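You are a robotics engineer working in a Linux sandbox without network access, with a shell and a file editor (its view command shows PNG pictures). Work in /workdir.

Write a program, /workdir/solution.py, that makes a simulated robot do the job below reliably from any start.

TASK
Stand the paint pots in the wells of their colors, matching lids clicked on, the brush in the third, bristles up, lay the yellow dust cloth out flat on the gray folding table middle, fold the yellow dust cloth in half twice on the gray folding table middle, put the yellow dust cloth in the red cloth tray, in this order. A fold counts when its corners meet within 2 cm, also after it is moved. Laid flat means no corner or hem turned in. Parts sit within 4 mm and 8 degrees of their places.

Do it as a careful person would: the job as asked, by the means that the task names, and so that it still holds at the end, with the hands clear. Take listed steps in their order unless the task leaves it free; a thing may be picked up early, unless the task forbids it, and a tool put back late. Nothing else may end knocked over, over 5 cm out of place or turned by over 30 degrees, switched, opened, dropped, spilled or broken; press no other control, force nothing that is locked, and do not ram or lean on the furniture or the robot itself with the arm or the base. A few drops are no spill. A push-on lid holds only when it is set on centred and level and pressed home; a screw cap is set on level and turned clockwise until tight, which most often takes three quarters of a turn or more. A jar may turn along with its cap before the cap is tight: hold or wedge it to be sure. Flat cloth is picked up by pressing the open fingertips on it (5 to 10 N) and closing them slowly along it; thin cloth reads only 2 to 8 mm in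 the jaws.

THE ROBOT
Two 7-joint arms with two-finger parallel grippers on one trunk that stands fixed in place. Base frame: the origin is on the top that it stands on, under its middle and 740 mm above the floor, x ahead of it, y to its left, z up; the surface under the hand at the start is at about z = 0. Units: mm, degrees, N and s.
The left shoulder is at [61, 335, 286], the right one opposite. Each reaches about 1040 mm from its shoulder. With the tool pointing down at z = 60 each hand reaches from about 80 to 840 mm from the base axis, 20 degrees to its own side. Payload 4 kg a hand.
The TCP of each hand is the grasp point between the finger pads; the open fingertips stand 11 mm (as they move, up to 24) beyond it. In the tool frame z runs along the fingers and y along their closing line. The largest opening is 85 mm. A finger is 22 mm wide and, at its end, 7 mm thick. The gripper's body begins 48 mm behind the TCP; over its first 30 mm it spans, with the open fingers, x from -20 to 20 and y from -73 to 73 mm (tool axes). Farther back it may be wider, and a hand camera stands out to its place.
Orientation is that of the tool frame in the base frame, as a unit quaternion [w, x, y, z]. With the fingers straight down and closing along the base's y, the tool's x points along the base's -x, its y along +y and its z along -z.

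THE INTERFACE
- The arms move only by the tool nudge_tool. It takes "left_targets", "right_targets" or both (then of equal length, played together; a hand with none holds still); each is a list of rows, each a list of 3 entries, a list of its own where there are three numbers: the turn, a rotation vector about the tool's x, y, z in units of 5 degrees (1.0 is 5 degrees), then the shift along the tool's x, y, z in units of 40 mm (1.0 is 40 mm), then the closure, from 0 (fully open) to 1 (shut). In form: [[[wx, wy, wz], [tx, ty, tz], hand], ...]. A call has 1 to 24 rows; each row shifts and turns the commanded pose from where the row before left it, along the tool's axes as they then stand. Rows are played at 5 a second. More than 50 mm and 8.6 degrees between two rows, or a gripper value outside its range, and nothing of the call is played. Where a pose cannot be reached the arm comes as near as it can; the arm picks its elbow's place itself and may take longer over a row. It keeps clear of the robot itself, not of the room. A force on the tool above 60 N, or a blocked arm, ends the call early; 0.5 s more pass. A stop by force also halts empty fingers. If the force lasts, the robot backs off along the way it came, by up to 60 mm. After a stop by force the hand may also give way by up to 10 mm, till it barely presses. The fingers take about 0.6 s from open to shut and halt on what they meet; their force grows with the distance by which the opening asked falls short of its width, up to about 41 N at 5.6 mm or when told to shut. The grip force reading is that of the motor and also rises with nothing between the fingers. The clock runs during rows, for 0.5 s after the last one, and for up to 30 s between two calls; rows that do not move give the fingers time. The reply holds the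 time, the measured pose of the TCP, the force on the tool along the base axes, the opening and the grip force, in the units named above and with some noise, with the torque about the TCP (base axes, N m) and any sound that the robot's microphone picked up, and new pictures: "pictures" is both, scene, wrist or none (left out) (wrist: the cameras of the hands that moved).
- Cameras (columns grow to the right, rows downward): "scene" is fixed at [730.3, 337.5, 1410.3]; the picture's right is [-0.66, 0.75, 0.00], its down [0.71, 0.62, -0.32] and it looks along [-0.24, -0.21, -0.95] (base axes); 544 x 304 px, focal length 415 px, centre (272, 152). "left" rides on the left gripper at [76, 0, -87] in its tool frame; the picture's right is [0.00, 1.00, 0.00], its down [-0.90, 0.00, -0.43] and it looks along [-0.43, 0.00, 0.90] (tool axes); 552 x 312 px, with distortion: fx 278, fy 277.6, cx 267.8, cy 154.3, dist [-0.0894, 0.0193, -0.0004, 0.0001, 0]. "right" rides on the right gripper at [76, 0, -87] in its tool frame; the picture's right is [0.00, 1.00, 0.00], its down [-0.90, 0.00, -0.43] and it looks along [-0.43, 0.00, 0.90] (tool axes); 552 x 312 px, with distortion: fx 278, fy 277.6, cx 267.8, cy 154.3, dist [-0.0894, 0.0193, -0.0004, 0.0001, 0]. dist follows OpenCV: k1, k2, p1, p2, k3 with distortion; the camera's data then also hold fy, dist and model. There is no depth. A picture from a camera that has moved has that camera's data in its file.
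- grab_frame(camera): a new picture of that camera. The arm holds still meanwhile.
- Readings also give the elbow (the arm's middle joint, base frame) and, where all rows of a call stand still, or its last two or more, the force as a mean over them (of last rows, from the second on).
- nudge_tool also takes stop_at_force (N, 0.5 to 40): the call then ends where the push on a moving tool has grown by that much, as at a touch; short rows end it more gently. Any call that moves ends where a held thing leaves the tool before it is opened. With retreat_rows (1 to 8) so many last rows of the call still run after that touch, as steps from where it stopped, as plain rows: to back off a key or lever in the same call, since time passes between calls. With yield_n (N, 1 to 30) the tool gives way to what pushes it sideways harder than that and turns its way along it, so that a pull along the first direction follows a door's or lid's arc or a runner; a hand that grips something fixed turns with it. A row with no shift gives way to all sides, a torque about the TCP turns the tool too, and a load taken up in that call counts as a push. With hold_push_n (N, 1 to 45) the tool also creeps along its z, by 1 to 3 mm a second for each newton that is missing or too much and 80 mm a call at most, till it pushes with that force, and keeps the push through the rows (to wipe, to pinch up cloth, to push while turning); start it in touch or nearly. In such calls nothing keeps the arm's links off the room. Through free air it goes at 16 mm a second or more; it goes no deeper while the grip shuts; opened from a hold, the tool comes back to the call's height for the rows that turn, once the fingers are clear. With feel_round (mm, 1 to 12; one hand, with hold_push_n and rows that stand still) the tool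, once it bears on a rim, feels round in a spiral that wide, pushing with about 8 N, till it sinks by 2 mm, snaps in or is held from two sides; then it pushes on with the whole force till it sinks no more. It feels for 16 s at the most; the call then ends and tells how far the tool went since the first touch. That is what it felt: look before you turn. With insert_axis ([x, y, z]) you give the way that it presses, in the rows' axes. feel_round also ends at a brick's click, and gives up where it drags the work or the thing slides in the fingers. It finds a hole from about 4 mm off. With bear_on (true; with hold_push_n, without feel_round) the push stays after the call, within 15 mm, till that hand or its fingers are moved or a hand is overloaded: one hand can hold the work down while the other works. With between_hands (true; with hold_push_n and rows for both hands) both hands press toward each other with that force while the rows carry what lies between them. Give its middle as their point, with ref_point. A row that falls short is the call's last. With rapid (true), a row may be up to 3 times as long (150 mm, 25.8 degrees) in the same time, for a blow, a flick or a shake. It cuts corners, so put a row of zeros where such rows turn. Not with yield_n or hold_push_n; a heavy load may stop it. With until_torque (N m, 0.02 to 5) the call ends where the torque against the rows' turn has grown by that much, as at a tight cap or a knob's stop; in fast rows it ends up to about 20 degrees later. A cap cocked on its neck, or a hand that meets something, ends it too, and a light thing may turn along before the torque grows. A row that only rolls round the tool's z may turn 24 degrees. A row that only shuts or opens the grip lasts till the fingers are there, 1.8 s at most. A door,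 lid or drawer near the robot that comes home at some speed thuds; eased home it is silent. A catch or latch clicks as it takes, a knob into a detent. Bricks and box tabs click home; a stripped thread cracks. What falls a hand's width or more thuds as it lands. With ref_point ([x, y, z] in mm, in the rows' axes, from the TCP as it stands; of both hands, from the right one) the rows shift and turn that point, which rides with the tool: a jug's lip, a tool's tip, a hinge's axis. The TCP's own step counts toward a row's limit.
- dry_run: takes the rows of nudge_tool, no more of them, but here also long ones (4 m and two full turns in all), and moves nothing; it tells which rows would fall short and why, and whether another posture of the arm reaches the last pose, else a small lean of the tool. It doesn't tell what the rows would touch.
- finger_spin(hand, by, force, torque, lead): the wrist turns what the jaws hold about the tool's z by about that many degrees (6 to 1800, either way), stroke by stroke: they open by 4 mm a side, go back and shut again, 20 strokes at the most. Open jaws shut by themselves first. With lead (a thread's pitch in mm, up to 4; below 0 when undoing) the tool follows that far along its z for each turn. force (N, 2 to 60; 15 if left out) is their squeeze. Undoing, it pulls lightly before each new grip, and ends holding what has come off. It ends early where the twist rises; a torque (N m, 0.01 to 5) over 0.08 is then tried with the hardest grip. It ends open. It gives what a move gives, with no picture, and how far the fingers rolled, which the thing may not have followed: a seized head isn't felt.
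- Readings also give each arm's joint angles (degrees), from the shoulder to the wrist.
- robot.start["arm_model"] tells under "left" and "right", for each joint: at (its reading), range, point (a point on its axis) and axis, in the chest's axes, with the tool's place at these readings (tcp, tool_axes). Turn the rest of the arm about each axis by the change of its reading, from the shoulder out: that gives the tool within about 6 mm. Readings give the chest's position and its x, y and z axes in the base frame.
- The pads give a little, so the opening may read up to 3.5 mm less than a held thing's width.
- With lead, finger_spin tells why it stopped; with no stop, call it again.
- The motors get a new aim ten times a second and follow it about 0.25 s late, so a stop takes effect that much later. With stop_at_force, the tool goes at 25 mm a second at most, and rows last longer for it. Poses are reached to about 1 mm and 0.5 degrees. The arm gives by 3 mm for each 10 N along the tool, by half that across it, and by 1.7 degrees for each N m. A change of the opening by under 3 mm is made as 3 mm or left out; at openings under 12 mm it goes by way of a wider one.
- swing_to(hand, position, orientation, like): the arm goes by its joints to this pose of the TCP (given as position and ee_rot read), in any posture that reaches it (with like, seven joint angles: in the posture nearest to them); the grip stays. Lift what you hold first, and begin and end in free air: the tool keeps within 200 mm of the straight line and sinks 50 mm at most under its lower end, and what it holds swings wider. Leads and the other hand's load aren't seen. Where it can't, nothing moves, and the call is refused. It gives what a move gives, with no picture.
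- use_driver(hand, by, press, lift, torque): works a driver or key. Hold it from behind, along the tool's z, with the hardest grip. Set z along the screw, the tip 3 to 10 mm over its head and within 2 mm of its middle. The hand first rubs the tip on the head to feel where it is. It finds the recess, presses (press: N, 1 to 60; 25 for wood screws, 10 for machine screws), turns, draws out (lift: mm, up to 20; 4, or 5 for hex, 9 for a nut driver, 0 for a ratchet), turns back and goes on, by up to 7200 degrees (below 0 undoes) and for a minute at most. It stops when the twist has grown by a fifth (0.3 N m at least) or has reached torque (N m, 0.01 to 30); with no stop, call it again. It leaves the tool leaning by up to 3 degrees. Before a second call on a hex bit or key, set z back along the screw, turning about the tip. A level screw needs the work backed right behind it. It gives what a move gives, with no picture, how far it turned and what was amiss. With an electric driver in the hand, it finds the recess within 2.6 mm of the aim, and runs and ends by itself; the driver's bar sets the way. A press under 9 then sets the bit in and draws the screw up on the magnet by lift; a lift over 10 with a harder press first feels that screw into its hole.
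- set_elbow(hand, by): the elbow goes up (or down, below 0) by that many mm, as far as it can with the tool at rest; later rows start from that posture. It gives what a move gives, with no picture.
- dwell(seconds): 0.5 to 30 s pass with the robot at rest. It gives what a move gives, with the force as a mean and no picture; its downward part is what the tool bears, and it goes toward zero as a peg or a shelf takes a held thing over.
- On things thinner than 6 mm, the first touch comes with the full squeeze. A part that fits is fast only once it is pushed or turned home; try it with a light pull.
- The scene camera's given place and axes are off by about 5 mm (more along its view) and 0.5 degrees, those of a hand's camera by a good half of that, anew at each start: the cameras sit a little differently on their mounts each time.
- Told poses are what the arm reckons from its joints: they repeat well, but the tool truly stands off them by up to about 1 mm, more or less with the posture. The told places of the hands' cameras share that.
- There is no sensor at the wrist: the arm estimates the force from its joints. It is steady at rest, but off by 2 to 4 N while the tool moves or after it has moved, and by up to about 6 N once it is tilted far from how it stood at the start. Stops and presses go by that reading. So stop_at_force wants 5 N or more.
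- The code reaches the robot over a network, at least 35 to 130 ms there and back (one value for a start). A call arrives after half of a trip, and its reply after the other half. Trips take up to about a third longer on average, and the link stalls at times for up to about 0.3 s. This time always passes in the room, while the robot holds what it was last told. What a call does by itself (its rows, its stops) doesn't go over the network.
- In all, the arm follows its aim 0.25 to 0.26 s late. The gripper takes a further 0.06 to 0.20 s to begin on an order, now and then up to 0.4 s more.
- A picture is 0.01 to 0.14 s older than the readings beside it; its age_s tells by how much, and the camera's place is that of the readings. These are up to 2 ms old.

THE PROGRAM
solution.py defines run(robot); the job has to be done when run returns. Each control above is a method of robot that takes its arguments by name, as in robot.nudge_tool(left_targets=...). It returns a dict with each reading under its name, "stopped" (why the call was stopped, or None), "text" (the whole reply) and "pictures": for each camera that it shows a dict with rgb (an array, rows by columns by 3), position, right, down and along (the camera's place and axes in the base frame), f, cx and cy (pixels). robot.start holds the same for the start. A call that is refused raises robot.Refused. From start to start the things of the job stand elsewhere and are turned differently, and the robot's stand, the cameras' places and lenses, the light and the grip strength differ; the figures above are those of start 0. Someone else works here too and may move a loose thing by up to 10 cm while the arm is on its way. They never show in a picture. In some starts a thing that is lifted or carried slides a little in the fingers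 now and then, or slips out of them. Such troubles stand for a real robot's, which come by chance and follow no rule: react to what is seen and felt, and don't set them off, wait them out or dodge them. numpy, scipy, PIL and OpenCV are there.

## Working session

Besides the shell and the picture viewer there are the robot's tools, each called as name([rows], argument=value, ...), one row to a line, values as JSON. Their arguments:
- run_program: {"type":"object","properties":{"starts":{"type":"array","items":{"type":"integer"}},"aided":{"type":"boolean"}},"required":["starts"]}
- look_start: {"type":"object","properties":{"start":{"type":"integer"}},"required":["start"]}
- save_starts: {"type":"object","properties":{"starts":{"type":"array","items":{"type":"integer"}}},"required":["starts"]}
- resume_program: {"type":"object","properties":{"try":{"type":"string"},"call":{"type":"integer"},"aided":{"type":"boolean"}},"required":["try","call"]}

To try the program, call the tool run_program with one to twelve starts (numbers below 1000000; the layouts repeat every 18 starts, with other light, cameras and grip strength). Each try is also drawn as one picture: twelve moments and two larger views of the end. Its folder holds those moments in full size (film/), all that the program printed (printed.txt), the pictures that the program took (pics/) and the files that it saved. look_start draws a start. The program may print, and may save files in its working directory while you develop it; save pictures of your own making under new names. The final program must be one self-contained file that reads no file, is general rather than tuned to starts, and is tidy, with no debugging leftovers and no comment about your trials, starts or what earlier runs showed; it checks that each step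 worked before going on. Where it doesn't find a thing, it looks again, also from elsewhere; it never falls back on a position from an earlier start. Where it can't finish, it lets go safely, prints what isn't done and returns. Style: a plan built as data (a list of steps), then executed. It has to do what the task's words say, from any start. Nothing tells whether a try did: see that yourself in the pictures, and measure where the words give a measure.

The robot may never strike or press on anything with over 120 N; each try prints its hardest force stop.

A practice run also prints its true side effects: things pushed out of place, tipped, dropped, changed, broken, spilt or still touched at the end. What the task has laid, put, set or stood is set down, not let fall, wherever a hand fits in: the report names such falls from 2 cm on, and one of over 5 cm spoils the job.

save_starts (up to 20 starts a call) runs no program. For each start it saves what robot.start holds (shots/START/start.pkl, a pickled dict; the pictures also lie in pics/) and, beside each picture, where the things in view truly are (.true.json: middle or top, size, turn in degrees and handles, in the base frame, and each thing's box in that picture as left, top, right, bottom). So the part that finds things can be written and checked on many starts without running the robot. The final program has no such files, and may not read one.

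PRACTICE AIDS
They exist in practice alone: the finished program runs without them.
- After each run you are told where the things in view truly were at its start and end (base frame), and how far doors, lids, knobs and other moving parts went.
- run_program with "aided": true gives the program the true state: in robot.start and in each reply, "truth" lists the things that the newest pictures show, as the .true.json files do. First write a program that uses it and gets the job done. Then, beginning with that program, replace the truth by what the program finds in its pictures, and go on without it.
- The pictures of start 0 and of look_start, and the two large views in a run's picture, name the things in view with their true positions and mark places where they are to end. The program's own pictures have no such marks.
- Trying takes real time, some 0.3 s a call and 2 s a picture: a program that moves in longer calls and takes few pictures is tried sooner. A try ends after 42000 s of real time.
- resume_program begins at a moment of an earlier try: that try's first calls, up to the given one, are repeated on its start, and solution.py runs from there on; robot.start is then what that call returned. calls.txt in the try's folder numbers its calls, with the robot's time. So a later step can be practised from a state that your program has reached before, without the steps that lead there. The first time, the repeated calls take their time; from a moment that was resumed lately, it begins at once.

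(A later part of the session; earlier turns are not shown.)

```bash
cd /workdir; cat src/g_cloth.py
```

```text
# ---------------------------------------------------------------- handling the cloth
# Most moves with the cloth are of one kind: pinch it, let it hang, glide it onto the table and let go.
# Held by two corners it spreads out. Held by the ends of its middle line it falls in half, corner on corner.

MIDDLE_SIZE = 400.0
ROBOT_BLOCKS = [block((0, 0), (0, 0), 50, 60), block((0, 0), (42, 0), 32, 110),
                block((61, 335), (61, 335), 54, 300), block((61, -335), (61, -335), 54, 300)]


@dataclasses.dataclass
class Grip:
    """A place to pinch: the fingers close along the heading, give or take the play in degrees."""
    xy: np.ndarray
    heading: float
    opening: float
    play: float = 0.0
    height: float = 2.0
    upright: float = 12.0       # the lean that costs one
    slant: float = None         # at a corner: from the heading to the line that halves the corner


@dataclasses.dataclass
class Hold:
    """How the cloth hangs from its grips, and how it is to lie behind them when it has landed."""
    grips: list
    span: float                 # between the hands
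    drop: float                 # from the fingertips down to the hem
    lead: float                 # of the cloth ahead of the hands
    width: float
    body: float = None          # held by an edge or a corner: the heading from there into the cloth
    lean: tuple = (0.0,)        # of the fingers, in the last keys
    strict: float = 12.0        # the miss of that lean that costs one
    rear: tuple = (0.0, 0.0)    # toward the side that had better trail, as long as the cost of its leading
    stray: float = 25.0         # the cost of landing wholly outside the table's middle
    nearest: float = 0.0        # the least x that is sought for the middle of the landed cloth
    then: object = None         # from a flight to the holds that may come next, the likeliest first
    after: object = None        # from a flight to the further cost of how it leaves the cloth

    @property
    def length(self):
        return self.drop + self.lead

    @property
    def glide(self):
        """Rows of distance ahead and height of the fingertips that lay the cloth out behind them, hem first."""
        drop = self.drop
        return np.array([(0, drop + 18), (70, drop - 22), (drop / 2 + 58, drop / 2), (drop + 14, 32), (drop + 36, 18)])


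class Lay(Hold):
    """A hold by an edge. Its glide ends straight down, so that the held hem lands ahead, and with a stroke onward."""
    OVER, SLANT, PULL, LEAN = 28.0, -4.0, 2.8, 28.0

    @property
    def length(self):
        return self.drop + self.lead + 20

    @property
    def glide(self):
        drop, end = self.drop, self.drop + 32
        return np.vstack([super().glide[:3], (drop + 10, self.OVER + 16), (end, self.OVER),
                          (end + self.SLANT, 10), (end + self.SLANT, 5), (end + 35, 5)])


@dataclasses.dataclass
class Flight:
    """A planned move: each hand's grip and its keys from the pinch on, and how the cloth lands."""
    cost: float
    hold: Hold
    grips: dict
    keys: dict
    course: float
    shape: np.ndarray           # the landed cloth's corners, the two by the hands first

    def part(self, first, last=None):
        return [keys[first:last] for keys in self.keys.values()]


class ClothHandler:
    """Plans and makes single moves with the cloth."""

    def __init__(self, scene):
        self.scene, self.body = scene, scene.body

    # ------------------------------------------------------------ planning

    @staticmethod
    def pinch_ways(hand, grip):
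        """The ways down onto a grip, with their costs."""
        ways, costs = [], []
        for turn in (0.0, -grip.play, grip.play)[:3 if grip.play else 1]:
            for yaw in hand.yaws(grip.xy, grip.heading + 90 + turn):
                for lean in (0, -4, 4, -10, 10, -20, 20):
                    low = tip_pose(grip.xy + heading(yaw) * lean * 0.4, grip.height + abs(lean) * 0.17, yaw,
                                   heading(yaw) * lean, grip.opening)
                    ways.append([moved(low, dz=SAFE_HEIGHT), moved(low, dz=40), low])
                    costs.append((turn / 15) ** 2 + (lean / grip.upright) ** 2)
        return np.array(ways), np.array(costs)

    def pinches(self, grips, keep=3):
        """The cheapest ways to take the grips, no two alike in their wrists' turns: (cost, {hand: (grip, pose)})."""
        body, found = self.body, []
        for hands in itertools.permutations(body.hands):
            options = [self.pinch_ways(hand, grip) for hand, grip in zip(hands, grips)]
            options += [(np.array([[body.rest_pose(hands[1])] * 3]), 0.0)] * (2 - len(grips))
            trials = [Rehearsal(hand, ways, body.blocks(), steps=1) for hand, (ways, _) in zip(hands, options)]
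            costs = [trial.cost + extra for trial, (_, extra) in zip(trials, options)]
            picks = np.array(list(itertools.product(*[np.argsort(cost)[:10] for cost in costs])))
            gaps = gap_between(trials[0].balls[picks[:, 0]], COARSE_RADII, trials[1].balls[picks[:, 1]], COARSE_RADII)
            total = sum(cost[pick] for cost, pick in zip(costs, picks.T)) + 2 * squeeze(gaps.min(1), 10, 45)
            seen = []
            for i in np.argsort(total):
                lows = np.array([trial.ways[pick, -1] for trial, pick in zip(trials, picks[i])])
                if total[i] < FORBIDDEN and all(abs(lows[:, 3] - other).max() > 90 for other in seen):
                    seen.append(lows[:, 3])
                    found.append((float(total[i]), dict(zip(hands, zip(grips, lows)))))
        return sorted(found, key=lambda option: option[0])[:keep]

    def ease(self, grips):
        """The cost of taking these grips."""
        return min([FORBIDDEN] + [cost for cost, _ in self.pinches(grips, 1)])

    def outside(self, corners):
        """The share of a rectangle that lies outside the table's middle."""
        u, v = (share.reshape(-1, 1) for share in np.meshgrid(*[np.linspace(0.03, 0.97, 12)] * 2))
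        points = corners[..., :1, :] + u * (corners[..., 1:2, :] - corners[..., :1, :]) \
            + v * (corners[..., 3:, :] - corners[..., :1, :])
        return np.clip((abs(points - self.scene.middle).max(-1) - MIDDLE_SIZE / 2) / 24 + 0.5, 0, 1).mean(-1)

    def room(self, points):
        """How far these places on the table are from the robot and from all that stands there."""
        tray = self.scene.tray
        beside = (abs(spun(points - tray.xy, -tray.yaw)) - (tray.LENGTH / 2, tray.WIDTH / 2)).max(-1)
        return np.minimum(plan_gap(points, np.array(ROBOT_BLOCKS + self.body.things())).min(-1), beside)

    def landings(self, hold):
        """Places to land the cloth on: rows of cost, the hands' last x and y, and their course; and the cloth's corners."""
        shifts = np.array([(x, y) for x in range(-40, 161, 20) for y in range(-120, 121, 30)], float)
        centres = np.maximum(self.scene.middle, (hold.nearest, -math.inf)) + shifts
        along, aside = np.linspace(20 - hold.glide[-1, 0], hold.lead + 6, 21), np.linspace(-0.5, 0.5, 17) * hold.width
        swept = np.array([*itertools.product(along, aside[::8]), *itertools.product(along[::10], aside)])
        rows, corners = [], []
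        for course in range(-180, 180, 15):
            ends = centres + heading(course) * (hold.length / 2 - hold.lead)
            shapes = centres[:, None] + rectangle((0, 0), course, hold.length, hold.width)
            cost = hold.stray * self.outside(shapes) + (shifts ** 2).sum(1) / 130 ** 2 \
                + 2 * squeeze(self.room(ends[:, None] + spun(swept, course)).min(1), 4, 25)
            best = np.argsort(cost)[[0, 1, 2, 4, 7, 11, 17, 25]]
            rows.append(np.c_[cost[best], ends[best], np.full(len(best), course)]), corners.append(shapes[best])
        rows, corners = np.vstack(rows), np.vstack(corners)
        return rows[rows[:, 0] < FORBIDDEN], corners[rows[:, 0] < FORBIDDEN]

    @staticmethod
    def ways(hold, taken, ends, courses):
        """For each landing, each hand's keys from the pinch to the end of the glide, and how far the cloth turns."""
        glide, places = hold.glide, np.array([grip.xy for grip, _ in taken.values()])
        centre = places.mean(0)
        line = bearing(places[0] - places[-1]) if len(places) == 2 else hold.body + 90
        if hold.body is None:
            turns = wrap(courses - line - 90, 180)
        else:
            ahead = line + 90 + 180 * (abs(wrap(line + 90 - hold.body)) < 90)
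            turns = wrap(courses - ahead)
        onward = np.array([heading(course) for course in courses])
        shares = np.r_[0, 0, 0.33, 0.67, [1] * (1 + len(glide))]
        ways = {}
        for (hand, (grip, low)), side in zip(taken.items(), (1, -1) if len(places) == 2 else (0,)):
            half = np.array([[heading(line + turn * share) * side for share in shares] for turn in turns])
            keys = np.zeros(half.shape[:2] + (7,))
            keys[:, :, :2] = centre + (ends - onward * glide[-1, 0] - centre)[:, None] * shares[:, None] + half * hold.span / 2
            keys[:, 5:, :2] += onward[:, None] * glide[:, :1]
            keys[:, 0, :2] = grip.xy
            keys[:, :, 2] = np.r_[max(min(110.0, hold.drop / 2), tip_of(low)[2]), [hold.drop + 45] * 4, glide[:, 1]]
            twist = 0.0
            if grip.slant is not None:
                twist = wrap(bearing(-heading(line) * side - heading(ahead)) - grip.heading - grip.slant)
            keys[:, :, 3] = low[3] + turns[:, None] * shares + twist * np.r_[0, 0.5, [1] * (3 + len(glide))]
            ways[hand] = keys
        wishes = onward[:, None] * np.r_[[0] * (len(shares) - len(hold.lean)), hold.lean][:, None]
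        leans = easy_leans({hand: keys[:, :, :3].reshape(-1, 3) for hand, keys in ways.items()}, wishes.reshape(-1, 2))
        for hand, (grip, low) in taken.items():
            keys = ways[hand]
            keys[:, :, 4:6] = leans[hand].reshape(wishes.shape)
            keys[:, 0, 4:6] = (keys[:, 0, 4:6] + low[4:6]) / 2
            ways[hand] = np.concatenate([np.tile(low, (len(turns), 1, 1)), by_tips(keys)], 1)
        return ways, turns

    def flights(self, hold):
        """The flights that can be made with a hold, the easiest first."""
        pinches = self.pinches(hold.grips)
        rows, shapes = self.landings(hold) if pinches else ((), ())
        flights = []
        for cost, taken in pinches if len(rows) else ():
            ways, turns = self.ways(hold, taken, rows[:, 1:3], rows[:, 3])
            total = cost + rows[:, 0] + (turns / 120) ** 2 \
                + np.maximum(0, np.array([heading(angle) for angle in rows[:, 3] - turns]) @ hold.rear)
            easy, onward = np.ones(len(rows), bool), np.array([heading(course) for course in rows[:, 3]])
            for hand, keys in ways.items():
                leans = (keys[:, -len(hold.lean):, 4:6] * onward[:, None]).sum(2)
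                total += (((leans - hold.lean) / hold.strict) ** 2).mean(1)
                azimuth = np.degrees(np.arctan2(*(keys[:, :, 1::-1] - hand.model.shoulder[1::-1]).transpose(2, 0, 1)))
                easy &= abs(keys[:, :, 3] - azimuth).max(1) < 185
            picks = np.flatnonzero(easy)[np.argsort(total[easy])[:48]]
            strains = self.body.rate({hand: keys[picks] for hand, keys in ways.items()}) if len(picks) else ()
            flights += [(Flight(total[i] + strain, hold, {hand: grip for hand, (grip, _) in taken.items()},
                                {hand: keys[i] for hand, keys in ways.items()}, rows[i, 3], shapes[i]), strain)
                        for i, strain in zip(picks, strains)]
        flights.sort(key=lambda pair: pair[0].cost)
        for flight, strain in flights[:3] if flights and flights[0][0].cost >= FORBIDDEN else ():
            eased, flight.keys = self.body.polish(flight.keys, np.r_[[0.02] * (len(hold.glide) + 4), 0.1, 0.3])
            flight.cost += eased - strain
        return sorted((flight for flight, _ in flights if flight.cost < FORBIDDEN), key=lambda flight: flight.cost)

    def plan(self, hold):
        """The best flight for a hold, with a view to the move that is to follow it; or None."""
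        tried = []
        for flight in self.flights(hold):
            if flight.cost >= min([FORBIDDEN] + [other.cost - 0.3 for other in tried]) or len(tried) == 16:
                break
            if all(abs(flight.shape - other.shape).max() > 45 for other in tried):
                flight.cost += hold.after(flight) if hold.after else 0
                if hold.then:
                    flight.cost += min(FORBIDDEN / 2, max(self.ease(following.grips) for following in hold.then(flight)))
                tried.append(flight)
        tried.sort(key=lambda flight: flight.cost)
        best = None
        for flight in tried[:5]:
            if best and best.cost < flight.cost + 1.5:
                break
            if hold.then and flight.cost < FORBIDDEN / 2:
                following = self.flights(hold.then(flight)[0])
                flight.cost += min(following[0].cost, FORBIDDEN / 4) * 0.7 if following else FORBIDDEN / 2
            best = flight if not best or flight.cost < best.cost else best
        return best

    # ------------------------------------------------------------ moving

    def hover(self, lows):
        """Brings the fingertips just over these poses; a hand with none keeps out of the way."""
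        body = self.body
        body.travel({hand: moved(lows[hand], dz=SAFE_HEIGHT) if hand in lows else body.rest_pose(hand) for hand in body.hands})
        body.play_out(Path(*lows).to(*[moved(low, dz=14) for low in lows.values()]))

    def press(self, hands, force):
        """Sets the hovering fingertips on the cloth."""
        self.body.play_out(Path(*hands).up(-13, rows=2))
        self.body.play(Path(*hands).wait(4), hold_push_n=force)

    def slide_jaws(self, hands, openings, force, stroke=(0.0, 0.0)):
        """Opens or closes the fingers step by step while their tips stay pressed on the cloth.

        The tips reach out as they close, and the hand makes room for that a row late, so that the push never drops."""
        path, step = Path(*hands), np.array(stroke) / len(openings)
        rises = 0.6 * np.diff(tip_reach(np.r_[hands[0].aim[6], openings]))
        for opening, rise in zip(openings, rises if rises.sum() < 0 else np.r_[0.3, rises]):
            path.to(*[moved(p, step, rise, opening) for p in path.ends()])
        self.body.play(path.wait(2) if step.any() else path, hold_push_n=force)

    def rise_to(self, hands, height, speed):
        self.body.play_out(Path(*hands).to(*[moved(hand.aim, dz=height - tip_of(hand.aim)[2]) for hand in hands], speed=speed))

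    def pinch(self, flight, force):
        """Pinches the cloth up and lifts it a little; gives the thickness in each of the hold's grips."""
        hands, opening = list(flight.keys), flight.hold.grips[0].opening
        self.hover({hand: keys[0] for hand, keys in flight.keys.items()})
        self.press(hands, force)
        self.slide_jaws(hands, [*np.linspace(opening, 14, max(2, round(opening / 16)))[1:], 0.0], force)
        self.rise_to(hands, 26, 60)
        return np.array([hand.opening for hand in hands])

    def put_back(self, flight, opening):
        """Undoes a pinch: the fingers draw the cloth flat again as they open."""
        hands = list(flight.keys)
        self.rise_to(hands, 4, 60)
        self.body.play(Path(*hands).wait(3), hold_push_n=7)
        self.slide_jaws(hands, np.linspace(14, opening, round(opening / 14)), 7)
        self.rise_to(hands, 35, 90)

    def hang(self, flight):
        """Lifts the pinched cloth and draws the hands apart, a hem till it is taut. The rest of the flight keeps that span."""
        hands, wide = list(flight.keys), [keys[2] for keys in flight.keys.values()]
        slack = max(0.0, flight.hold.span - apart(flight.hold.grips[0].xy, flight.hold.grips[-1].xy))
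        line = unit((tip_of(wide[0]) - tip_of(wide[-1]))[:2])

        def widened(by):
            return [moved(p, side * line * by / 2) for p, side in zip(wide, (1, -1))]

        def tension():
            return float((hands[-1].force - hands[0].force)[:2] @ line / 2)

        self.body.play_out(Path(*hands).through(flight.part(1, 2), 130).through([[p] for p in widened(-slack)], 190).wait(1))
        if len(hands) < 2:
            return
        gain = -min(slack, 16) * isinstance(flight.hold, Lay)
        if slack + gain > 8 and self.body.play(Path(*hands).to(*widened(gain), speed=14), stop_at_force=12):
            gain = apart(*[tip_of(hand.pose) for hand in hands]) - flight.hold.span - 8
        if isinstance(flight.hold, Lay):
            for gain in np.arange(gain, min(gain + 37, 21), 4):
                self.body.play_out(Path(*hands).to(*widened(gain)).wait(3))
                if tension() > Lay.PULL:
                    break
            log('EV taut', round(flight.hold.span + gain), round(tension(), 1))
        first, second = flight.part(2)
        lines = (first - second)[:, :2] / np.linalg.norm((first - second)[:, :2], axis=1, keepdims=True)
        first[:, :2] += lines * gain / 2
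        second[:, :2] -= lines * gain / 2

    def glide(self, flight):
        """Lets the pinched cloth hang, and lays it out behind the hands."""
        hands = list(flight.keys)
        self.hang(flight)
        self.body.play_out(Path(*hands).through(flight.part(2, 7), 190).wait(4))
        self.body.play_out(Path(*hands).through(flight.part(7, 9), 150).through(flight.part(9, 11), 90))

    def let_go(self, flight):
        """Lets go of a crease and draws the fingers off it."""
        path = Path(*flight.keys).grip(36, 2).wait(1)
        self.body.play_out(path.to(*[moved(p, heading(flight.course) * 40, 30) for p in path.ends()], speed=80).up(70))

    def set_down(self, flight):
        """Lands the held hem. The fingers open, pressed on it, as they stroke onward, and so draw the pinches flat."""
        hands, landed = list(flight.keys), [moved(keys[-2], dz=np.linalg.norm(keys[-2, 4:6]) * 0.17) for keys in flight.keys.values()]
        self.body.play_out(Path(*hands).through(flight.part(-3, -2), 60).to(*landed, speed=60).wait(1))
        self.body.play(Path(*hands).wait(3), hold_push_n=7)
        self.slide_jaws(hands, np.linspace(12, 44, 5), 7, heading(flight.course) * np.diff(flight.hold.glide[-2:, 0]))
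        self.body.play_out(Path(*hands).up(30, speed=90).up(70))

    def pat(self, spots, outward, height=2.0):
        """Presses a crease flat with the shut fingertips, spot after spot, with their broad side outward."""
        body, options = self.body, []
        for hand in body.hands:
            ways, costs = [], []
            for yaw, lean, aside in itertools.product(hand.yaws(spots[0], bearing(outward) + 90), (0, -10, 10, -20, 20), (0, -5, 5)):
                lows = [tip_pose(spot, height + abs(aside) * 0.19, yaw, outward * lean + across(outward) * aside)
                        for spot in (spots[0], spots[-1])]
                ways.append([moved(lows[0], dz=SAFE_HEIGHT), *lows, moved(lows[1], dz=SAFE_HEIGHT)])
                costs.append((lean / 14) ** 2 + (aside / 4) ** 2)
            costs = body.rate({hand: np.array(ways)}) + costs
            options.append((costs.min() + (hand is body.right), hand, ways[np.argmin(costs)]))
        cost, hand, way = min(options, key=lambda option: option[0])
        if cost >= FORBIDDEN:
            for part in np.array_split(spots, 2) if len(spots) > 2 else ():
                self.pat(part, outward, height)
            return
        body.travel({other: way[0] if other is hand else body.rest_pose(other) for other in body.hands})
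        path = Path(hand)
        for low in np.linspace(way[1], way[2], len(spots)):
            body.play_out(path.to(moved(low, dz=20)).to(moved(low, dz=3), speed=50))
            body.play(Path(hand).wait(5), hold_push_n=14)
            path = Path(hand).to(moved(low, dz=20))
        body.play_out(path.up(80))

    def drag(self, corners, goal):
        """Slides a folded cloth, with the open fingertips pressed on its middle, till its corners lie at the goal."""
        hand, start, end = self.body.left, corners.mean(0), goal.mean(0)
        diagonal = bearing(corners[3] - corners[1])
        shares, ways, costs = np.linspace(0, 1, 7), [], []
        least = wrap(bearing(goal[3] - goal[1]) - diagonal)
        for bow, late, yaw, lean, whole in itertools.product((0, 0.12, -0.1, -0.2), (0.0, 0.35), hand.yaws(start, diagonal, 45),
                                                             (0, -8, 8, -16, 16), (least, least + 360)[:1 + (least < -90)]):
            places = start + np.outer(shares, end - start) + np.outer(np.sin(np.pi * shares ** 0.7), across(end - start) * bow)
            turns = whole * np.clip((shares - late) / 0.6, 0, 1)
            room = self.room(np.array([place + spun(corners - start, turn) for place, turn in zip(places, turns)]))
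            ways.append([pose(place, 7 + abs(lean) * 0.17, yaw + turn, heading(yaw + turn) * lean, 80) for place, turn in zip(places, turns)])
            costs.append(abs(bow) * 8 + abs(lean) / 4 + late + abs(whole) / 90 + abs(wrap(yaw - diagonal - 90, 180)) / 20
                         + 3 * np.minimum(squeeze(room[1:].min(), 0, 30), 20))
        ways = by_tips(ways)
        costs = self.body.rate({hand: ways}) + costs
        if costs.min() >= FORBIDDEN:
            raise Trouble("no way to slide the cloth")
        way = ways[np.argmin(costs)]
        self.hover({hand: way[0]})
        self.press([hand], 9)
        self.body.play(Path(hand).through([way[1:] + np.eye(7)[2] * (hand.aim[2] - way[0, 2])], 90).wait(1), hold_push_n=9)
        self.body.play_out(Path(hand).up(30, speed=80).up(70))
```

```bash
cd /workdir; cat src/f_sheet.py src/i_main.py src/dev.py src/dev2.py src/x8.py src/x12.py; cat t_fake.py; cat /tmp/ed.py
```

```text
# ---------------------------------------------------------------- seeing the cloth

CLOTH = np.array([333.0, 272.0])


def fit_line(points):
    """A point on the line through these points, its direction, and how far they stray from it."""
    dx, dy, x, y = cv2.fitLine(np.float32(points), cv2.DIST_HUBER, 0.7, 0.01, 0.01)[:, 0].astype(float)
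    along = np.array([dx, dy]) * np.sign(np.array([dx, dy]) @ (points[-1] - points[0]))
    return np.array([x, y]), along, float(np.std((points - (x, y)) @ across(along)))


def crossing(first, second):
    normal = across(second[1])
    return first[0] + first[1] * ((second[0] - first[0]) @ normal) / (first[1] @ normal + 1e-9)


def is_yellow(colours):
    red, blue = colours[..., 1], colours[..., 2]
    return (blue < -0.52) & (red < 0.6) & (red < -0.45 * blue)


def wings(view, hand):
    """How far a cloth that is pinched across its middle reaches to either side of the jaws: mostly, and at the most."""
    tip, line = tip_of(hand.pose)[:2], unit(axes_of(hand.pose)[:2, 1])
    out, aside, reaches = np.arange(40.0, 190), np.arange(-44.0, 45, 2), []
    for way in (line, -line):
        places = tip + out[:, None] * way + aside[:, None, None] * across(line)
        colours, seen = view.at(np.dstack([places, np.full(places.shape[:2], 3.0)]))
        cloth = opened(is_yellow(colours) & seen, 1)
        ends = [out[row].max() for row in cloth if row.sum() > 50]
        reaches.append(np.percentile(ends, (50, 92)) if len(ends) > 4 else (math.nan, math.nan))
    return np.array(reaches)


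@dataclasses.dataclass(eq=False)
class Corner:
    """A point of the outline that may be one of the cloth's corners."""
    xy: np.ndarray
    sides: tuple                # the headings in which the outline leaves it, anticlockwise and clockwise
    index: int
    trust: float


class Sheet:
    """The cloth as one picture shows it from above: its outline runs anticlockwise, a point to each mm."""

    def __init__(self, view, near, reach=330, z=2.0):
        self.grid, colours, seen = view.plan(z, near, reach, 1.0)
        self.shade = colours[..., 0]
        red, blue = colours[..., 1], colours[..., 2]
        yellow = is_yellow(colours) & seen
        sheen = (blue < -0.27) & (red < -0.5 * blue) & (red > 0) & (self.shade > 0) & seen
        sheen &= closed(yellow, 12) | closed(yellow | opened(sheen & ~yellow, 4), 5)
        found = blobs(opened(closed(yellow | sheen, 2), 2), 2500)
        if not found:
            raise Trouble("the cloth is not in sight")
        self.mask = ndimage.binary_fill_holes(found[0])
        border = max(cv2.findContours(self.mask.astype(np.uint8), cv2.RETR_EXTERNAL, cv2.CHAIN_APPROX_NONE)[0], key=len)[:, 0]
        self.whole = ndimage.minimum_filter(seen, 9, mode="constant")[border[:, 1], border[:, 0]].mean() > 0.985
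        points = ndimage.gaussian_filter1d(self.grid[border[:, 1], border[:, 0]], 1.5, axis=0, mode="wrap")
        points = points[::int(np.sign(cv2.contourArea(np.float32(points), True)))]
        run = np.r_[0, np.cumsum(np.linalg.norm(np.diff(points, axis=0), axis=1))]
        self.outline = np.array([np.interp(np.arange(run[-1]), run, column) for column in points.T]).T
        self.area, self.centre = float(self.mask.sum()), self.grid[self.mask].mean(0)

    def stretch(self, first, last):
        return self.outline.take(np.arange(first, last), 0, mode="wrap")

    def quad(self):
        """The four-sided figure that fits the outline; its first side is a long one."""
        box = rectangle(*box_round(self.outline))[::-1]
        box = np.roll(box, int(apart(box[0], box[1]) < apart(box[1], box[2])), 0)
        lines = []
        for a, b in zip(box, np.roll(box, -1, 0)):
            along, depth = ((self.outline - a) @ np.c_[unit(b - a), across(unit(b - a))]).T
            mine = (depth < 45) & (along > 14) & (along < apart(a, b) - 14)
            lines.append(fit_line(self.outline[mine][np.argsort(along[mine])]) if mine.sum() > 20 else (a, unit(b - a)))
        return np.array([crossing(lines[i - 1], lines[i]) for i in range(4)])

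    def flaws(self, size):
        """How far the outline is from a rectangle of this size, in mm: in its length, its width, and at its worst point."""
        quad = self.quad()
        lengths = np.linalg.norm(np.roll(quad, -1, 0) - quad, axis=1)
        sides = np.array([block(a, b, 0, 0) for a, b in zip(quad, np.roll(quad, 1, 0))])
        cut = np.linalg.norm(self.outline[:, None] - quad, axis=2).min(0)
        return np.r_[abs(lengths.reshape(2, 2) - size).max(0), max(cut.max() - 2, plan_gap(self.outline, sides).min(1).max())]

    def fits(self, size, *limits):
        return bool(np.all(self.flaws(size) < limits))

    @property
    def folded(self):
        """Whether it is small and square like a cloth that is folded."""
        return self.area < 0.6 * np.prod(CLOTH) and self.area > 0.88 * np.prod(box_round(self.outline)[2:])

    def roughness(self, region):
        """The steepest changes of shade within a region, in per cent for each mm."""
        slopes = np.hypot(*np.gradient(cv2.GaussianBlur(self.shade, (0, 0), 1.8)))
        return 100 * float(np.percentile(slopes[region], 97)) if region.any() else math.inf

    def inside(self, margin):
        return cv2.distanceTransform(self.mask.astype(np.uint8), cv2.DIST_L2, 3) > margin

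    def corners(self):
        """The outline's points that look most like a corner lying flat: sharp, square, straight-sided and smooth."""
        before, after = (np.roll(self.outline, step, 0) - self.outline for step in (14, -14))
        angles = np.degrees(np.arctan2(after[:, 0] * before[:, 1] - after[:, 1] * before[:, 0], (after * before).sum(1))) % 360
        inside, corners = self.inside(4), []
        for i in np.flatnonzero((angles == ndimage.minimum_filter1d(angles, 41, mode="wrap")) & (angles < 135)):
            first, second = fit_line(self.stretch(i - 30, i - 4)), fit_line(self.stretch(i + 5, i + 31))
            angle = 180 - wrap(bearing(second[1]) - bearing(first[1]))
            blunt = min(apart(crossing(first, second), self.outline[i]), 8.0)
            inward = bearing(second[1] - first[1])
            rough = self.roughness(inside & (np.linalg.norm(self.grid - self.outline[i], axis=2) < 42))
            doubt = ((angle - 90) / 22) ** 2 + (max(0.0, blunt - 2) / 2.5) ** 2 + ((first[2] + second[2]) / 1.2) ** 2 \
                + min(3.0, (rough / 2.5) ** 2)
            corners.append(Corner(self.outline[i] - heading(inward) * min(blunt, 2.5),
                                  (bearing(second[1]), bearing(-first[1])), i, math.exp(-doubt / 2)))
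        return sorted(corners, key=lambda corner: -corner.trust)

    def hem_end(self, index, trust, last):
        """A plain point of the outline, to stand in for the first or the last corner of a hem."""
        along = bearing(fit_line(self.stretch(index - 15, index + 16))[1]) + 90 * last
        return Corner(self.outline[index % len(self.outline)], (along, along + 90), index, trust)

    def hems(self):
        """Stretches of the outline that may each be one hem: how likely that is, its two ends, and its true length."""
        corners, round_it, hems = self.corners()[:6], len(self.outline), []
        pairs = list(itertools.permutations(corners, 2))
        for corner, (length, trust) in itertools.product(corners[:3], ((220, 0.04), (190, 0.02), (160, 0.008))):
            pairs += [(corner, self.hem_end(corner.index + length, trust, True)),
                      (self.hem_end(corner.index - length, trust, False), corner)]
        before, after = (np.roll(self.outline, step, 0) for step in (40, -40))
        chords = (after - before) / np.linalg.norm(after - before, axis=1, keepdims=True)
        dents = ((self.outline - before) * chords[:, ::-1] * [-1, 1]).sum(1)
        for a, b in pairs:
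            gap, length = apart(a.xy, b.xy), (b.index - a.index) % round_it
            if gap < 110 or length > 420:
                continue
            side = CLOTH[int(length < 305)]
            dent = max(0.0, dents.take(np.arange(a.index + 25, a.index + length - 25), mode="wrap").max() - 3)
            between = max([0.0] + [corner.trust for corner in corners if 20 < (corner.index - a.index) % round_it < length - 20])
            worth = math.sqrt(max(a.trust, 0.005) * max(b.trust, 0.005)) * min(1.0, length / 200) ** 2 \
                + 0.3 * math.exp(-((gap - side) / 16) ** 2) * (length < gap * 1.04 and a in corners and b in corners)
            worth *= (1.0 if side == CLOTH[1] else 0.6 * math.exp(-(max(0, length - 345) / 30) ** 2)) \
                / (1 + (dent / 9) ** 2) / (1 + (between / 0.25) ** 2)
            hems.append((worth, a, b, side if min(a.trust, b.trust) > 0.1 and length > 160 else min(side, length)))
        return hems


# ---------------------------------------------------------------- the job

@dataclasses.dataclass
class Step:
    """A step of the job. Where it fails, the job goes on from the step that is named, or else from the next one."""
    words: str
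    action: object
    back_to: str = None
    vital: bool = False


def make_plan(scene):
    parts, cloth = PartHandler(scene), ClothWork(scene)
    flat = "lay the cloth out flat"
    return [Step("find the things", scene.survey, "find the things", vital=True),
            *[Step(words, functools.partial(parts.fit_in, name)) for words, name in (
                ("stand the cream pot in its well", "cream pot"), ("stand the green pot in its well", "green pot"),
                ("click the cream lid on", "cream lid"), ("click the green lid on", "green lid"),
                ("stand the brush in the third well", "brush"))],
            Step(flat, cloth.lay_flat, flat, vital=True),
            Step("fold the cloth in half", cloth.fold_once, flat, vital=True),
            Step("press the crease", cloth.press_crease, flat, vital=True),
            Step("fold the cloth in half again", cloth.fold_again, flat, vital=True),
            Step("put the cloth in the tray", cloth.stow, flat, vital=True)]


def clear_away(body):
    """Lowers whatever the hands still hold, lets go and takes them up out of the way."""
    for hand in body.hands:
        with contextlib.suppress(Trouble, body.robot.Refused):
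            if hand.aim[6] < 5 and hand.opening > 0.8:
                body.play(Path(hand).up(min(-1, 20 - tip_of(hand.aim)[2]), speed=25), stop_at_force=8)
            if hand.aim[6] < 40 or tip_of(hand.aim)[2] < SAFE_HEIGHT:
                body.play(Path(hand).grip(max(44, hand.aim[6]), 3).up(max(1, SAFE_HEIGHT - tip_of(hand.aim)[2])))


def execute(plan, body, repeats=7):
    """Goes through the plan; gives the steps that are not done."""
    index, undone = 0, []
    while index < len(plan):
        step = plan[index]
        try:
            step.action()
        except (Trouble, body.robot.Refused) as trouble:
            print(f"{step.words}: {trouble}")
            clear_away(body)
            if step.back_to and repeats:
                index, repeats = [other.words for other in plan].index(step.back_to), repeats - 1
                continue
            if step.vital:
                return undone + plan[index:]
            undone.append(step)
        index += 1
    return undone


def run(robot):
    body = Body(robot)
    undone = execute(make_plan(Scene(body)), body)
    clear_away(body)
    print("not done: " + "; ".join(step.words for step in undone) if undone else "all done")

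# ---------------------------------------------------------------- DEV
import pickle, time, os, sys, traceback
np.set_printoptions(precision=1, suppress=True, linewidth=200)
_play, _swing = Body.play, Body.swing
START = int(os.getcwd().split('start')[-1].split('_')[0]) if 'start' in os.getcwd().split('/')[-1] else -1
def log(*a):
    with open('log.txt', 'a') as f: _print(*a, file=f)
_print = print
def print(*a):
    log('PRINT', *a); _print(*a)
def _state(self, h, want):
    log('    ', h.side[0], ' '.join(f'{v:.1f}' for v in h.pose), '| err', ' '.join(f'{v:.1f}' for v in (h.pose - want)[:4]), '| F', ' '.join(f'{v:.1f}' for v in h.force), '| T', ' '.join(f'{v:.2f}' for v in np.array(self.reply[h.side + '_ft_torque']) @ axes_of(h.pose)), '| q', *np.degrees(h.joints).round().astype(int))
def _text(self):
    extra = [l for l in self.reply['text'].split('\n') if not l.startswith(('left', 'right', 'chest', 'clock', 'stopped', 'stops so'))]
    if extra: log('     TEXT', extra)
def _who(n=2):
    f, names = sys._getframe(n), []
    while f and len(names) < 3: names.append(f.f_code.co_name); f = f.f_back
    return '<'.join(names)
def _logged(self, path, **o):
    t = time.time(); want = dict(zip(path.hands, path.ends()))
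    r = _play(self, path, **o)
    log(f"[{self.reply['clock']:.1f}] {_who()} rows {len(path.rows[path.hands[0]])-1} real {time.time()-t:.0f} {o or ''} {(r or '')[:110]}")
    for h in path.hands: _state(self, h, want[h])
    _text(self)
    return r
def _swung(self, hand, goal):
    t = time.time(); r = _swing(self, hand, goal)
    log(f"[{self.reply['clock']:.1f}] SWING real {time.time()-t:.0f} {r or ''}"); _state(self, hand, goal); _text(self)
    return r
_arrived = Body.arrived
def _elbowed(self, goals):
    q = {h: h.joints.copy() for h in goals}; t = self.reply['clock']; r = _arrived(self, goals)
    if t != self.reply['clock'] or not r: log(f"[{self.reply['clock']:.1f}] ELBOW", '' if r else 'ASTRAY', *[f'{h.side} {np.degrees(q[h]).round()} -> {np.degrees(h.joints).round()}' for h in goals])
    return r
Body.play, Body.swing, Body.arrived = _logged, _swung, _elbowed
SHOTS = []
class Spy:
    """keeps every picture with the truth beside it"""
    def __init__(self, robot): self.r = robot; self.scene = None; self.tag = ''
    def __getattr__(self, n): return getattr(self.r, n)
    def grab_frame(self, camera):
        r = self.r.grab_frame(camera=camera); T = {t['name']: t for t in r.get('truth', [])}; sc = self.scene
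        sh = dict(n=len(SHOTS), tag=self.tag or _who(3), camera=camera, pic=r['pictures'][camera], truth=T, opening={h.side: h.opening for h in sc.body.hands}, poses={h.side: h.pose.copy() for h in sc.body.hands},
                  mount=sc.mount.copy(), gray=sc.gray, pose=sc.hand.pose.copy(), clock=sc.body.reply['clock'])
        SHOTS.append(dict(truth=T, tag=sh['tag'])); self.tag = ''
        with open('shots.pk', 'ab') as f: pickle.dump(sh, f)
        c = T.get('yellow dust cloth')
        log('SHOT', sh['n'], sh['tag'], *(('CLOTH', np.array(c['own_corners']).astype(int).tolist(), 'open', c['lies_open'], 'top', c['top_z']) if c else ()))
        return r
def spied(robot):
    spy = Spy(robot); init = Scene.__init__
    def __init__(self, body): init(self, body); spy.scene = self
    Scene.__init__ = __init__
    return spy
def last(name):
    return next((s['truth'][name] for s in SHOTS[::-1] if name in s['truth']), None)
class Cap(BaseException): pass
_run, _take = run, Body.take
def _capped(self, reply):
    r = _take(self, reply)
    if reply['clock'] > CAP: raise Cap()
    return r
Body.take = _capped
LAY = {}
def cloth_line(tag):
    c = SHOTS[-1]['truth'].get('yellow dust cloth')
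    if not c: return f'{tag} no truth'
    C = np.array(c['own_corners']); d = lambda i, j: int(round(np.linalg.norm(C[i] - C[j])))
    D = {f'{i}{j}': d(i, j) for i, j in ((0, 3), (1, 2), (0, 1), (2, 3), (0, 2), (1, 3))}
    if max(D.values()) < 90:
        ds = f'SPREAD {max(D.values())}'
        if len(LAY.get('order', ())) == 4:
            R = C[LAY['order']]; C = R; ds += f" T{LAY['top']}"
            if 'frame' in LAY: X = ((R[:, :2] - R[1, :2]) @ LAY['frame']).round().astype(int); ds += f' OB,IT,OT-IB {X[[0, 2, 3]].tolist()}'.replace(', ', ',')
    else: ds = ' '.join(f'{k}:{v}' for k, v in D.items() if (v < 70 or min(D.values()) >= 70) and (c['lies_open'] < .8 or k not in ('02', '13')))
    return f"{tag} n{len(SHOTS) - 1} open {c['lies_open']} top {c['top_z']:.0f} z {str(C[:, 2].astype(int).tolist()).replace(' ', '')} {ds}"
def watch(cls, name, shoot=None, show=None, before=None):
    f = getattr(cls, name)
    def g(self, *a, **k):
        if before: before(self, *a)
        r = f(self, *a, **k)
        cams = shoot(self, *a) if shoot else ()
        for cam in cams:
            self.body.robot.tag = name; self.body.robot.grab_frame(camera=cam)
        log('EV', round(self.body.reply['clock']), name, show(self, r, *a) if show else '', cloth_line('|') if cams or name == 'see' else '')
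        return r
    setattr(cls, name, g)
def _sheet(self, s, *a):
    size = CLOTH if s.area > 60000 or a[0] > 400 else HALF if s.area > 34000 else QUARTER; l = s.flaws(size).round().astype(int); q = s.quad(); L = np.linalg.norm(np.roll(q, -1, 0) - q, axis=1).round().astype(int).tolist()
    return f"{'' if s.whole else 'PART '}{L} worst {l[2]}".replace(', ', ',')
def _at(grips):
    c = last('yellow dust cloth'); C = np.array(c['own_corners'])[:, :2] if c else np.zeros((4, 2))
    return ' '.join(f'{np.argmin(d)}@{d.min():.0f}' for g in grips for d in [np.linalg.norm(C - g.xy, axis=1)])
def _before(self, fl, force, *more):
    h = fl.hold; c = last('yellow dust cloth'); LAY['at'] = _at(h.grips) if isinstance(h, Lay) else ''
    if not isinstance(h, Lay) and c:
        C = np.array(c['own_corners'])[:, :2]; k = fl.part(0)[0]; u = heading(fl.course - (k[5, 3] - k[0, 3])); back = [i for i in range(4) if (C[i] - C.mean(0)) @ u < 0]
        if force == 8: LAY['top'] = back
        else:
            top = LAY['top']; LAY['order'] = [i for t, b in ((1, 0), (0, 0), (0, 1), (1, 1)) for i in range(4) if (i in top) == t and (i in back) == b]
            u = heading(fl.course); toward = unit(tip_of(fl.part(0)[1][-1])[:2] - tip_of(k[-1])[:2]); LAY['frame'] = np.c_[u, toward]
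_both = lambda s, fl, *a: [h.side for h in fl.keys]
_open = lambda s, r, fl, *a: str([h.opening for h in fl.keys])
watch(ClothWork, 'see', show=_sheet)
watch(ClothHandler, 'pinch', _both, before=_before, show=lambda s, r, fl, f: f'{r} {"".join(h.side[0] for h in fl.keys)} o{fl.hold.grips[0].opening:.0f} {LAY["at"]} span {fl.hold.span:.0f} cost {fl.cost:.0f} at {fl.shape.mean(0).round().astype(int)} c{fl.course:.0f}')
watch(ClothHandler, 'gather', _both, before=_before, show=lambda s, r, fl, f: f'{r} {"".join(h.side[0] for h in fl.keys)} o{fl.hold.grips[0].opening} cost {fl.cost:.0f} at {fl.shape.mean(0).round().astype(int)} c{fl.course:.0f}')
watch(ClothHandler, 'glide', lambda s, fl: _both(s, fl)[:1], show=_open)
watch(ClothHandler, 'put_back')
watch(ClothHandler, 'pat')
watch(ClothHandler, 'drag', before=lambda *a: LAY.pop('frame', 0))
_out = Body.play_out
def _outed(self, path):
    r = _out(self, path); who = _who(2)
    if who.startswith('stow'):
        for h in path.hands: self.robot.tag = 'in ' + who.split('<')[0]; self.robot.grab_frame(camera=h.side)
        log('EV', who.split('<')[0], [h.opening for h in path.hands], 'LEFT' if r else '', cloth_line('|'))
    elif r: log('EV left the tool', who)
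    return r
Body.play_out = _outed
def run(robot):
    vary(LIST.index(START) if START in LIST else 0)
    try: _run(spied(robot))
    except Cap: log('EV CAP'); _print('CAP')
    except Exception: log('CRASH', traceback.format_exc()); _print('CRASH')
LIST = [38, 46, 63, 50, 20, 28, 45, 53, 19, 48, 64, 35]
CAP = 600
def vary(V):
    S = ClothWork.STAGES; ClothWork.STAGES = S[V % 3:] + S[:V % 3]
    log('VARIANT', ClothWork.STAGES[0])
LIST = [19, 20, 27, 28, 30, 32, 35, 37, 38, 45, 46, 48]
CAP = 300
def vary(V):
    ClothWork.GATHER = ((85, 16, 14), (54, 16, 20), (85, 16, 22))[V % 3]
    log('VARIANT', ClothWork.GATHER)
_plan = make_plan
def make_plan(scene):
    plan = _plan(scene)
    return plan[:1] + plan[6:]
import sys,os,time,pickle
os.environ['OMP_NUM_THREADS']='1'
import lib,numpy as np,cv2
from fake import Fake
src=open('solution.py').read()
HV={}
for L,items in pickle.load(open('heaps.pk','rb')).items():
    v=lib.View.__new__(lib.View); v.__dict__=items[0][1]; HV[L]=v
for n in map(int,sys.argv[1:]):
    M={}; exec(src,M); globals().update({k:v for k,v in M.items() if k in 'Body Scene ClothWork ClothHandler rectangle spun Trouble table_top Sheet Corner bearing unit tip_of apart'.split()})
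    r=Fake(n,M); b=Body(r); sc=Scene(b); T=r.T; hc=np.array(T['pot holder']['centre'][:2]); sc.middle=hc-(400,34); b.table=table_top(sc.middle[1]+450)
    sc.holder.xy=hc; sc.tray.xy=np.array(T['red cloth tray']['centre'][:2]); sc.tray.yaw=T['red cloth tray']['yaw']; sc.tray.find=lambda *a:True
    for p in sc.parts.values(): p.xy=sc.holder.well(p.colour); p.foot=47 if 'lid' in p.name else 5
    st=dict(poly=None,lays=0,t=time.time()); hv=HV.get(n%18); C=np.array(T['yellow dust cloth']['own_corners'])[:,:2]; LAYS=int(os.environ.get('LAYS',1))
    if hv is None: st['poly']=C
    class V:
        def plan(s,z,centre,reach,step):
            if st['poly'] is None: return hv.plan(z,centre,reach,step)
            line=np.arange(-reach,reach+.5); g=np.stack(np.meshgrid(centre[0]+line,centre[1]+line,indexing='ij'),-1); m=np.zeros(g.shape[:2],'u1')
            cv2.fillPoly(m,[np.round(st['poly']-g[0,0])[:,::-1].astype('i4')],1)
            return g,(m[...,None]*np.array([0,.24,-1.3])).astype('f4'),np.ones(m.shape,bool)
    sc.shoot=V
    W=ClothWork(sc); H=W.handler; glide,drag,pinch,tf=H.glide,H.drag,H.pinch,W.tray_flight; out=[]
    def _glide(p):
        glide(p); Q=p.shape; h=p.hold
        if h.body is None: st['poly']=rectangle(Q.mean(0),p.course,h.length+4,h.width)
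        elif len(h.grips)==2:
            w=272 if h.width<300 else 332; P=rectangle(Q.mean(0),p.course,604-w,w); st['lays']+=1
            if st['lays']<LAYS or h.span<235: P=np.vstack([P[0]+(P[3]-P[0])*.1,P[0]+(P[1]-P[0])*.15,P[1:]])
            st['poly']=P
        else: st['poly']=np.array([(Q[0]+Q[1])/2,Q[0]*.4+Q[3]*.6,(Q[2]+Q[3])/2,Q[1]*.6+Q[2]*.4])
    def _pinch(p,force):
        hold=p.hold; k='fold' if hold.body is None else f'{len(hold.grips)}c s{hold.span:.0f}'
        at=''.join(f' {np.argmin(d)}@{d.min():.0f}' for g in hold.grips for d in [np.linalg.norm(C-g.xy,axis=1)]) if st['poly'] is None else ''
        out.append(f"{k}{at}: {p.cost:.0f} at {p.shape.mean(0).round().astype(int)} c{p.course:.0f} o{H.outside(p.shape):.2f} {time.time()-st['t']:.0f}s"); st['t']=time.time()
        pinch(p,force); return np.array([5.,5.])
    gather=H.gather
    def _gather(p,f): out.append(f"fold2: {p.cost:.0f} at {p.shape.mean(0).round().astype(int)} c{p.course:.0f}"); gather(p,f); return np.array([5.,5.])
    H.gather=_gather
    def _drag(c,g): drag(c,g); st['poly']=g
    def _tf():
        k,o=tf(); st['poly']=rectangle(sc.tray.xy,sc.tray.yaw,168,139); out.append(f'tray:{b.rate({b.left:k[None]})[0]:.0f}'); return k,o
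    H.glide,H.pinch,H.drag,W.tray_flight=_glide,_pinch,_drag,_tf
    sw=r.swing_to
    def _sw(**k):
        f=sys._getframe(2); names=[]; g=f.f_locals.get('goals'); hs=f.f_locals['self'].hands
        while f and len(names)<5: names.append(f.f_code.co_name); f=f.f_back
        out.append('SWING'+(f"\n {k['hand']} {names[2:]} from {[(h.aim[:6].round().astype(int).tolist(),np.degrees(h.joints).round().astype(int).tolist()) for h in hs]} to {[(h.side,p[:6].round().astype(int).tolist()) for h,p in g.items()]}\n" if os.environ.get('V') else '')); return sw(**k)
    r.swing_to=_sw; pat=H.pat
    def _pat(*a):
        t=r.r['clock']; pat(*a)
        if t==r.r['clock']: out.append('NOPAT')
        elif len(a[0]) not in (10,6,3): out.append('split')
    H.pat=_pat
    try:
        for f in (W.lay_flat,W.fold_once,W.press_crease,W.fold_again,W.stow): f()
    except M['Trouble'] as t: out.append(f'TROUBLE {t}')
    print(n,'' if hv else '(true)',sc.middle.astype(int),round(r.r['clock']),'s |',' | '.join(out),flush=True)
def sub(p,old,new):
    s=open(p).read(); assert s.count(old)==1,(p,s.count(old),old[:70]); open(p,'w').write(s.replace(old,new))
def cut(p,a,b,new):
    s=open(p).read(); assert s.count(a)==1,(p,s.count(a),a); i=s.index(a); j=s.index(b,i) if b else len(s); open(p,'w').write(s[:i]+new+s[j:])
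```

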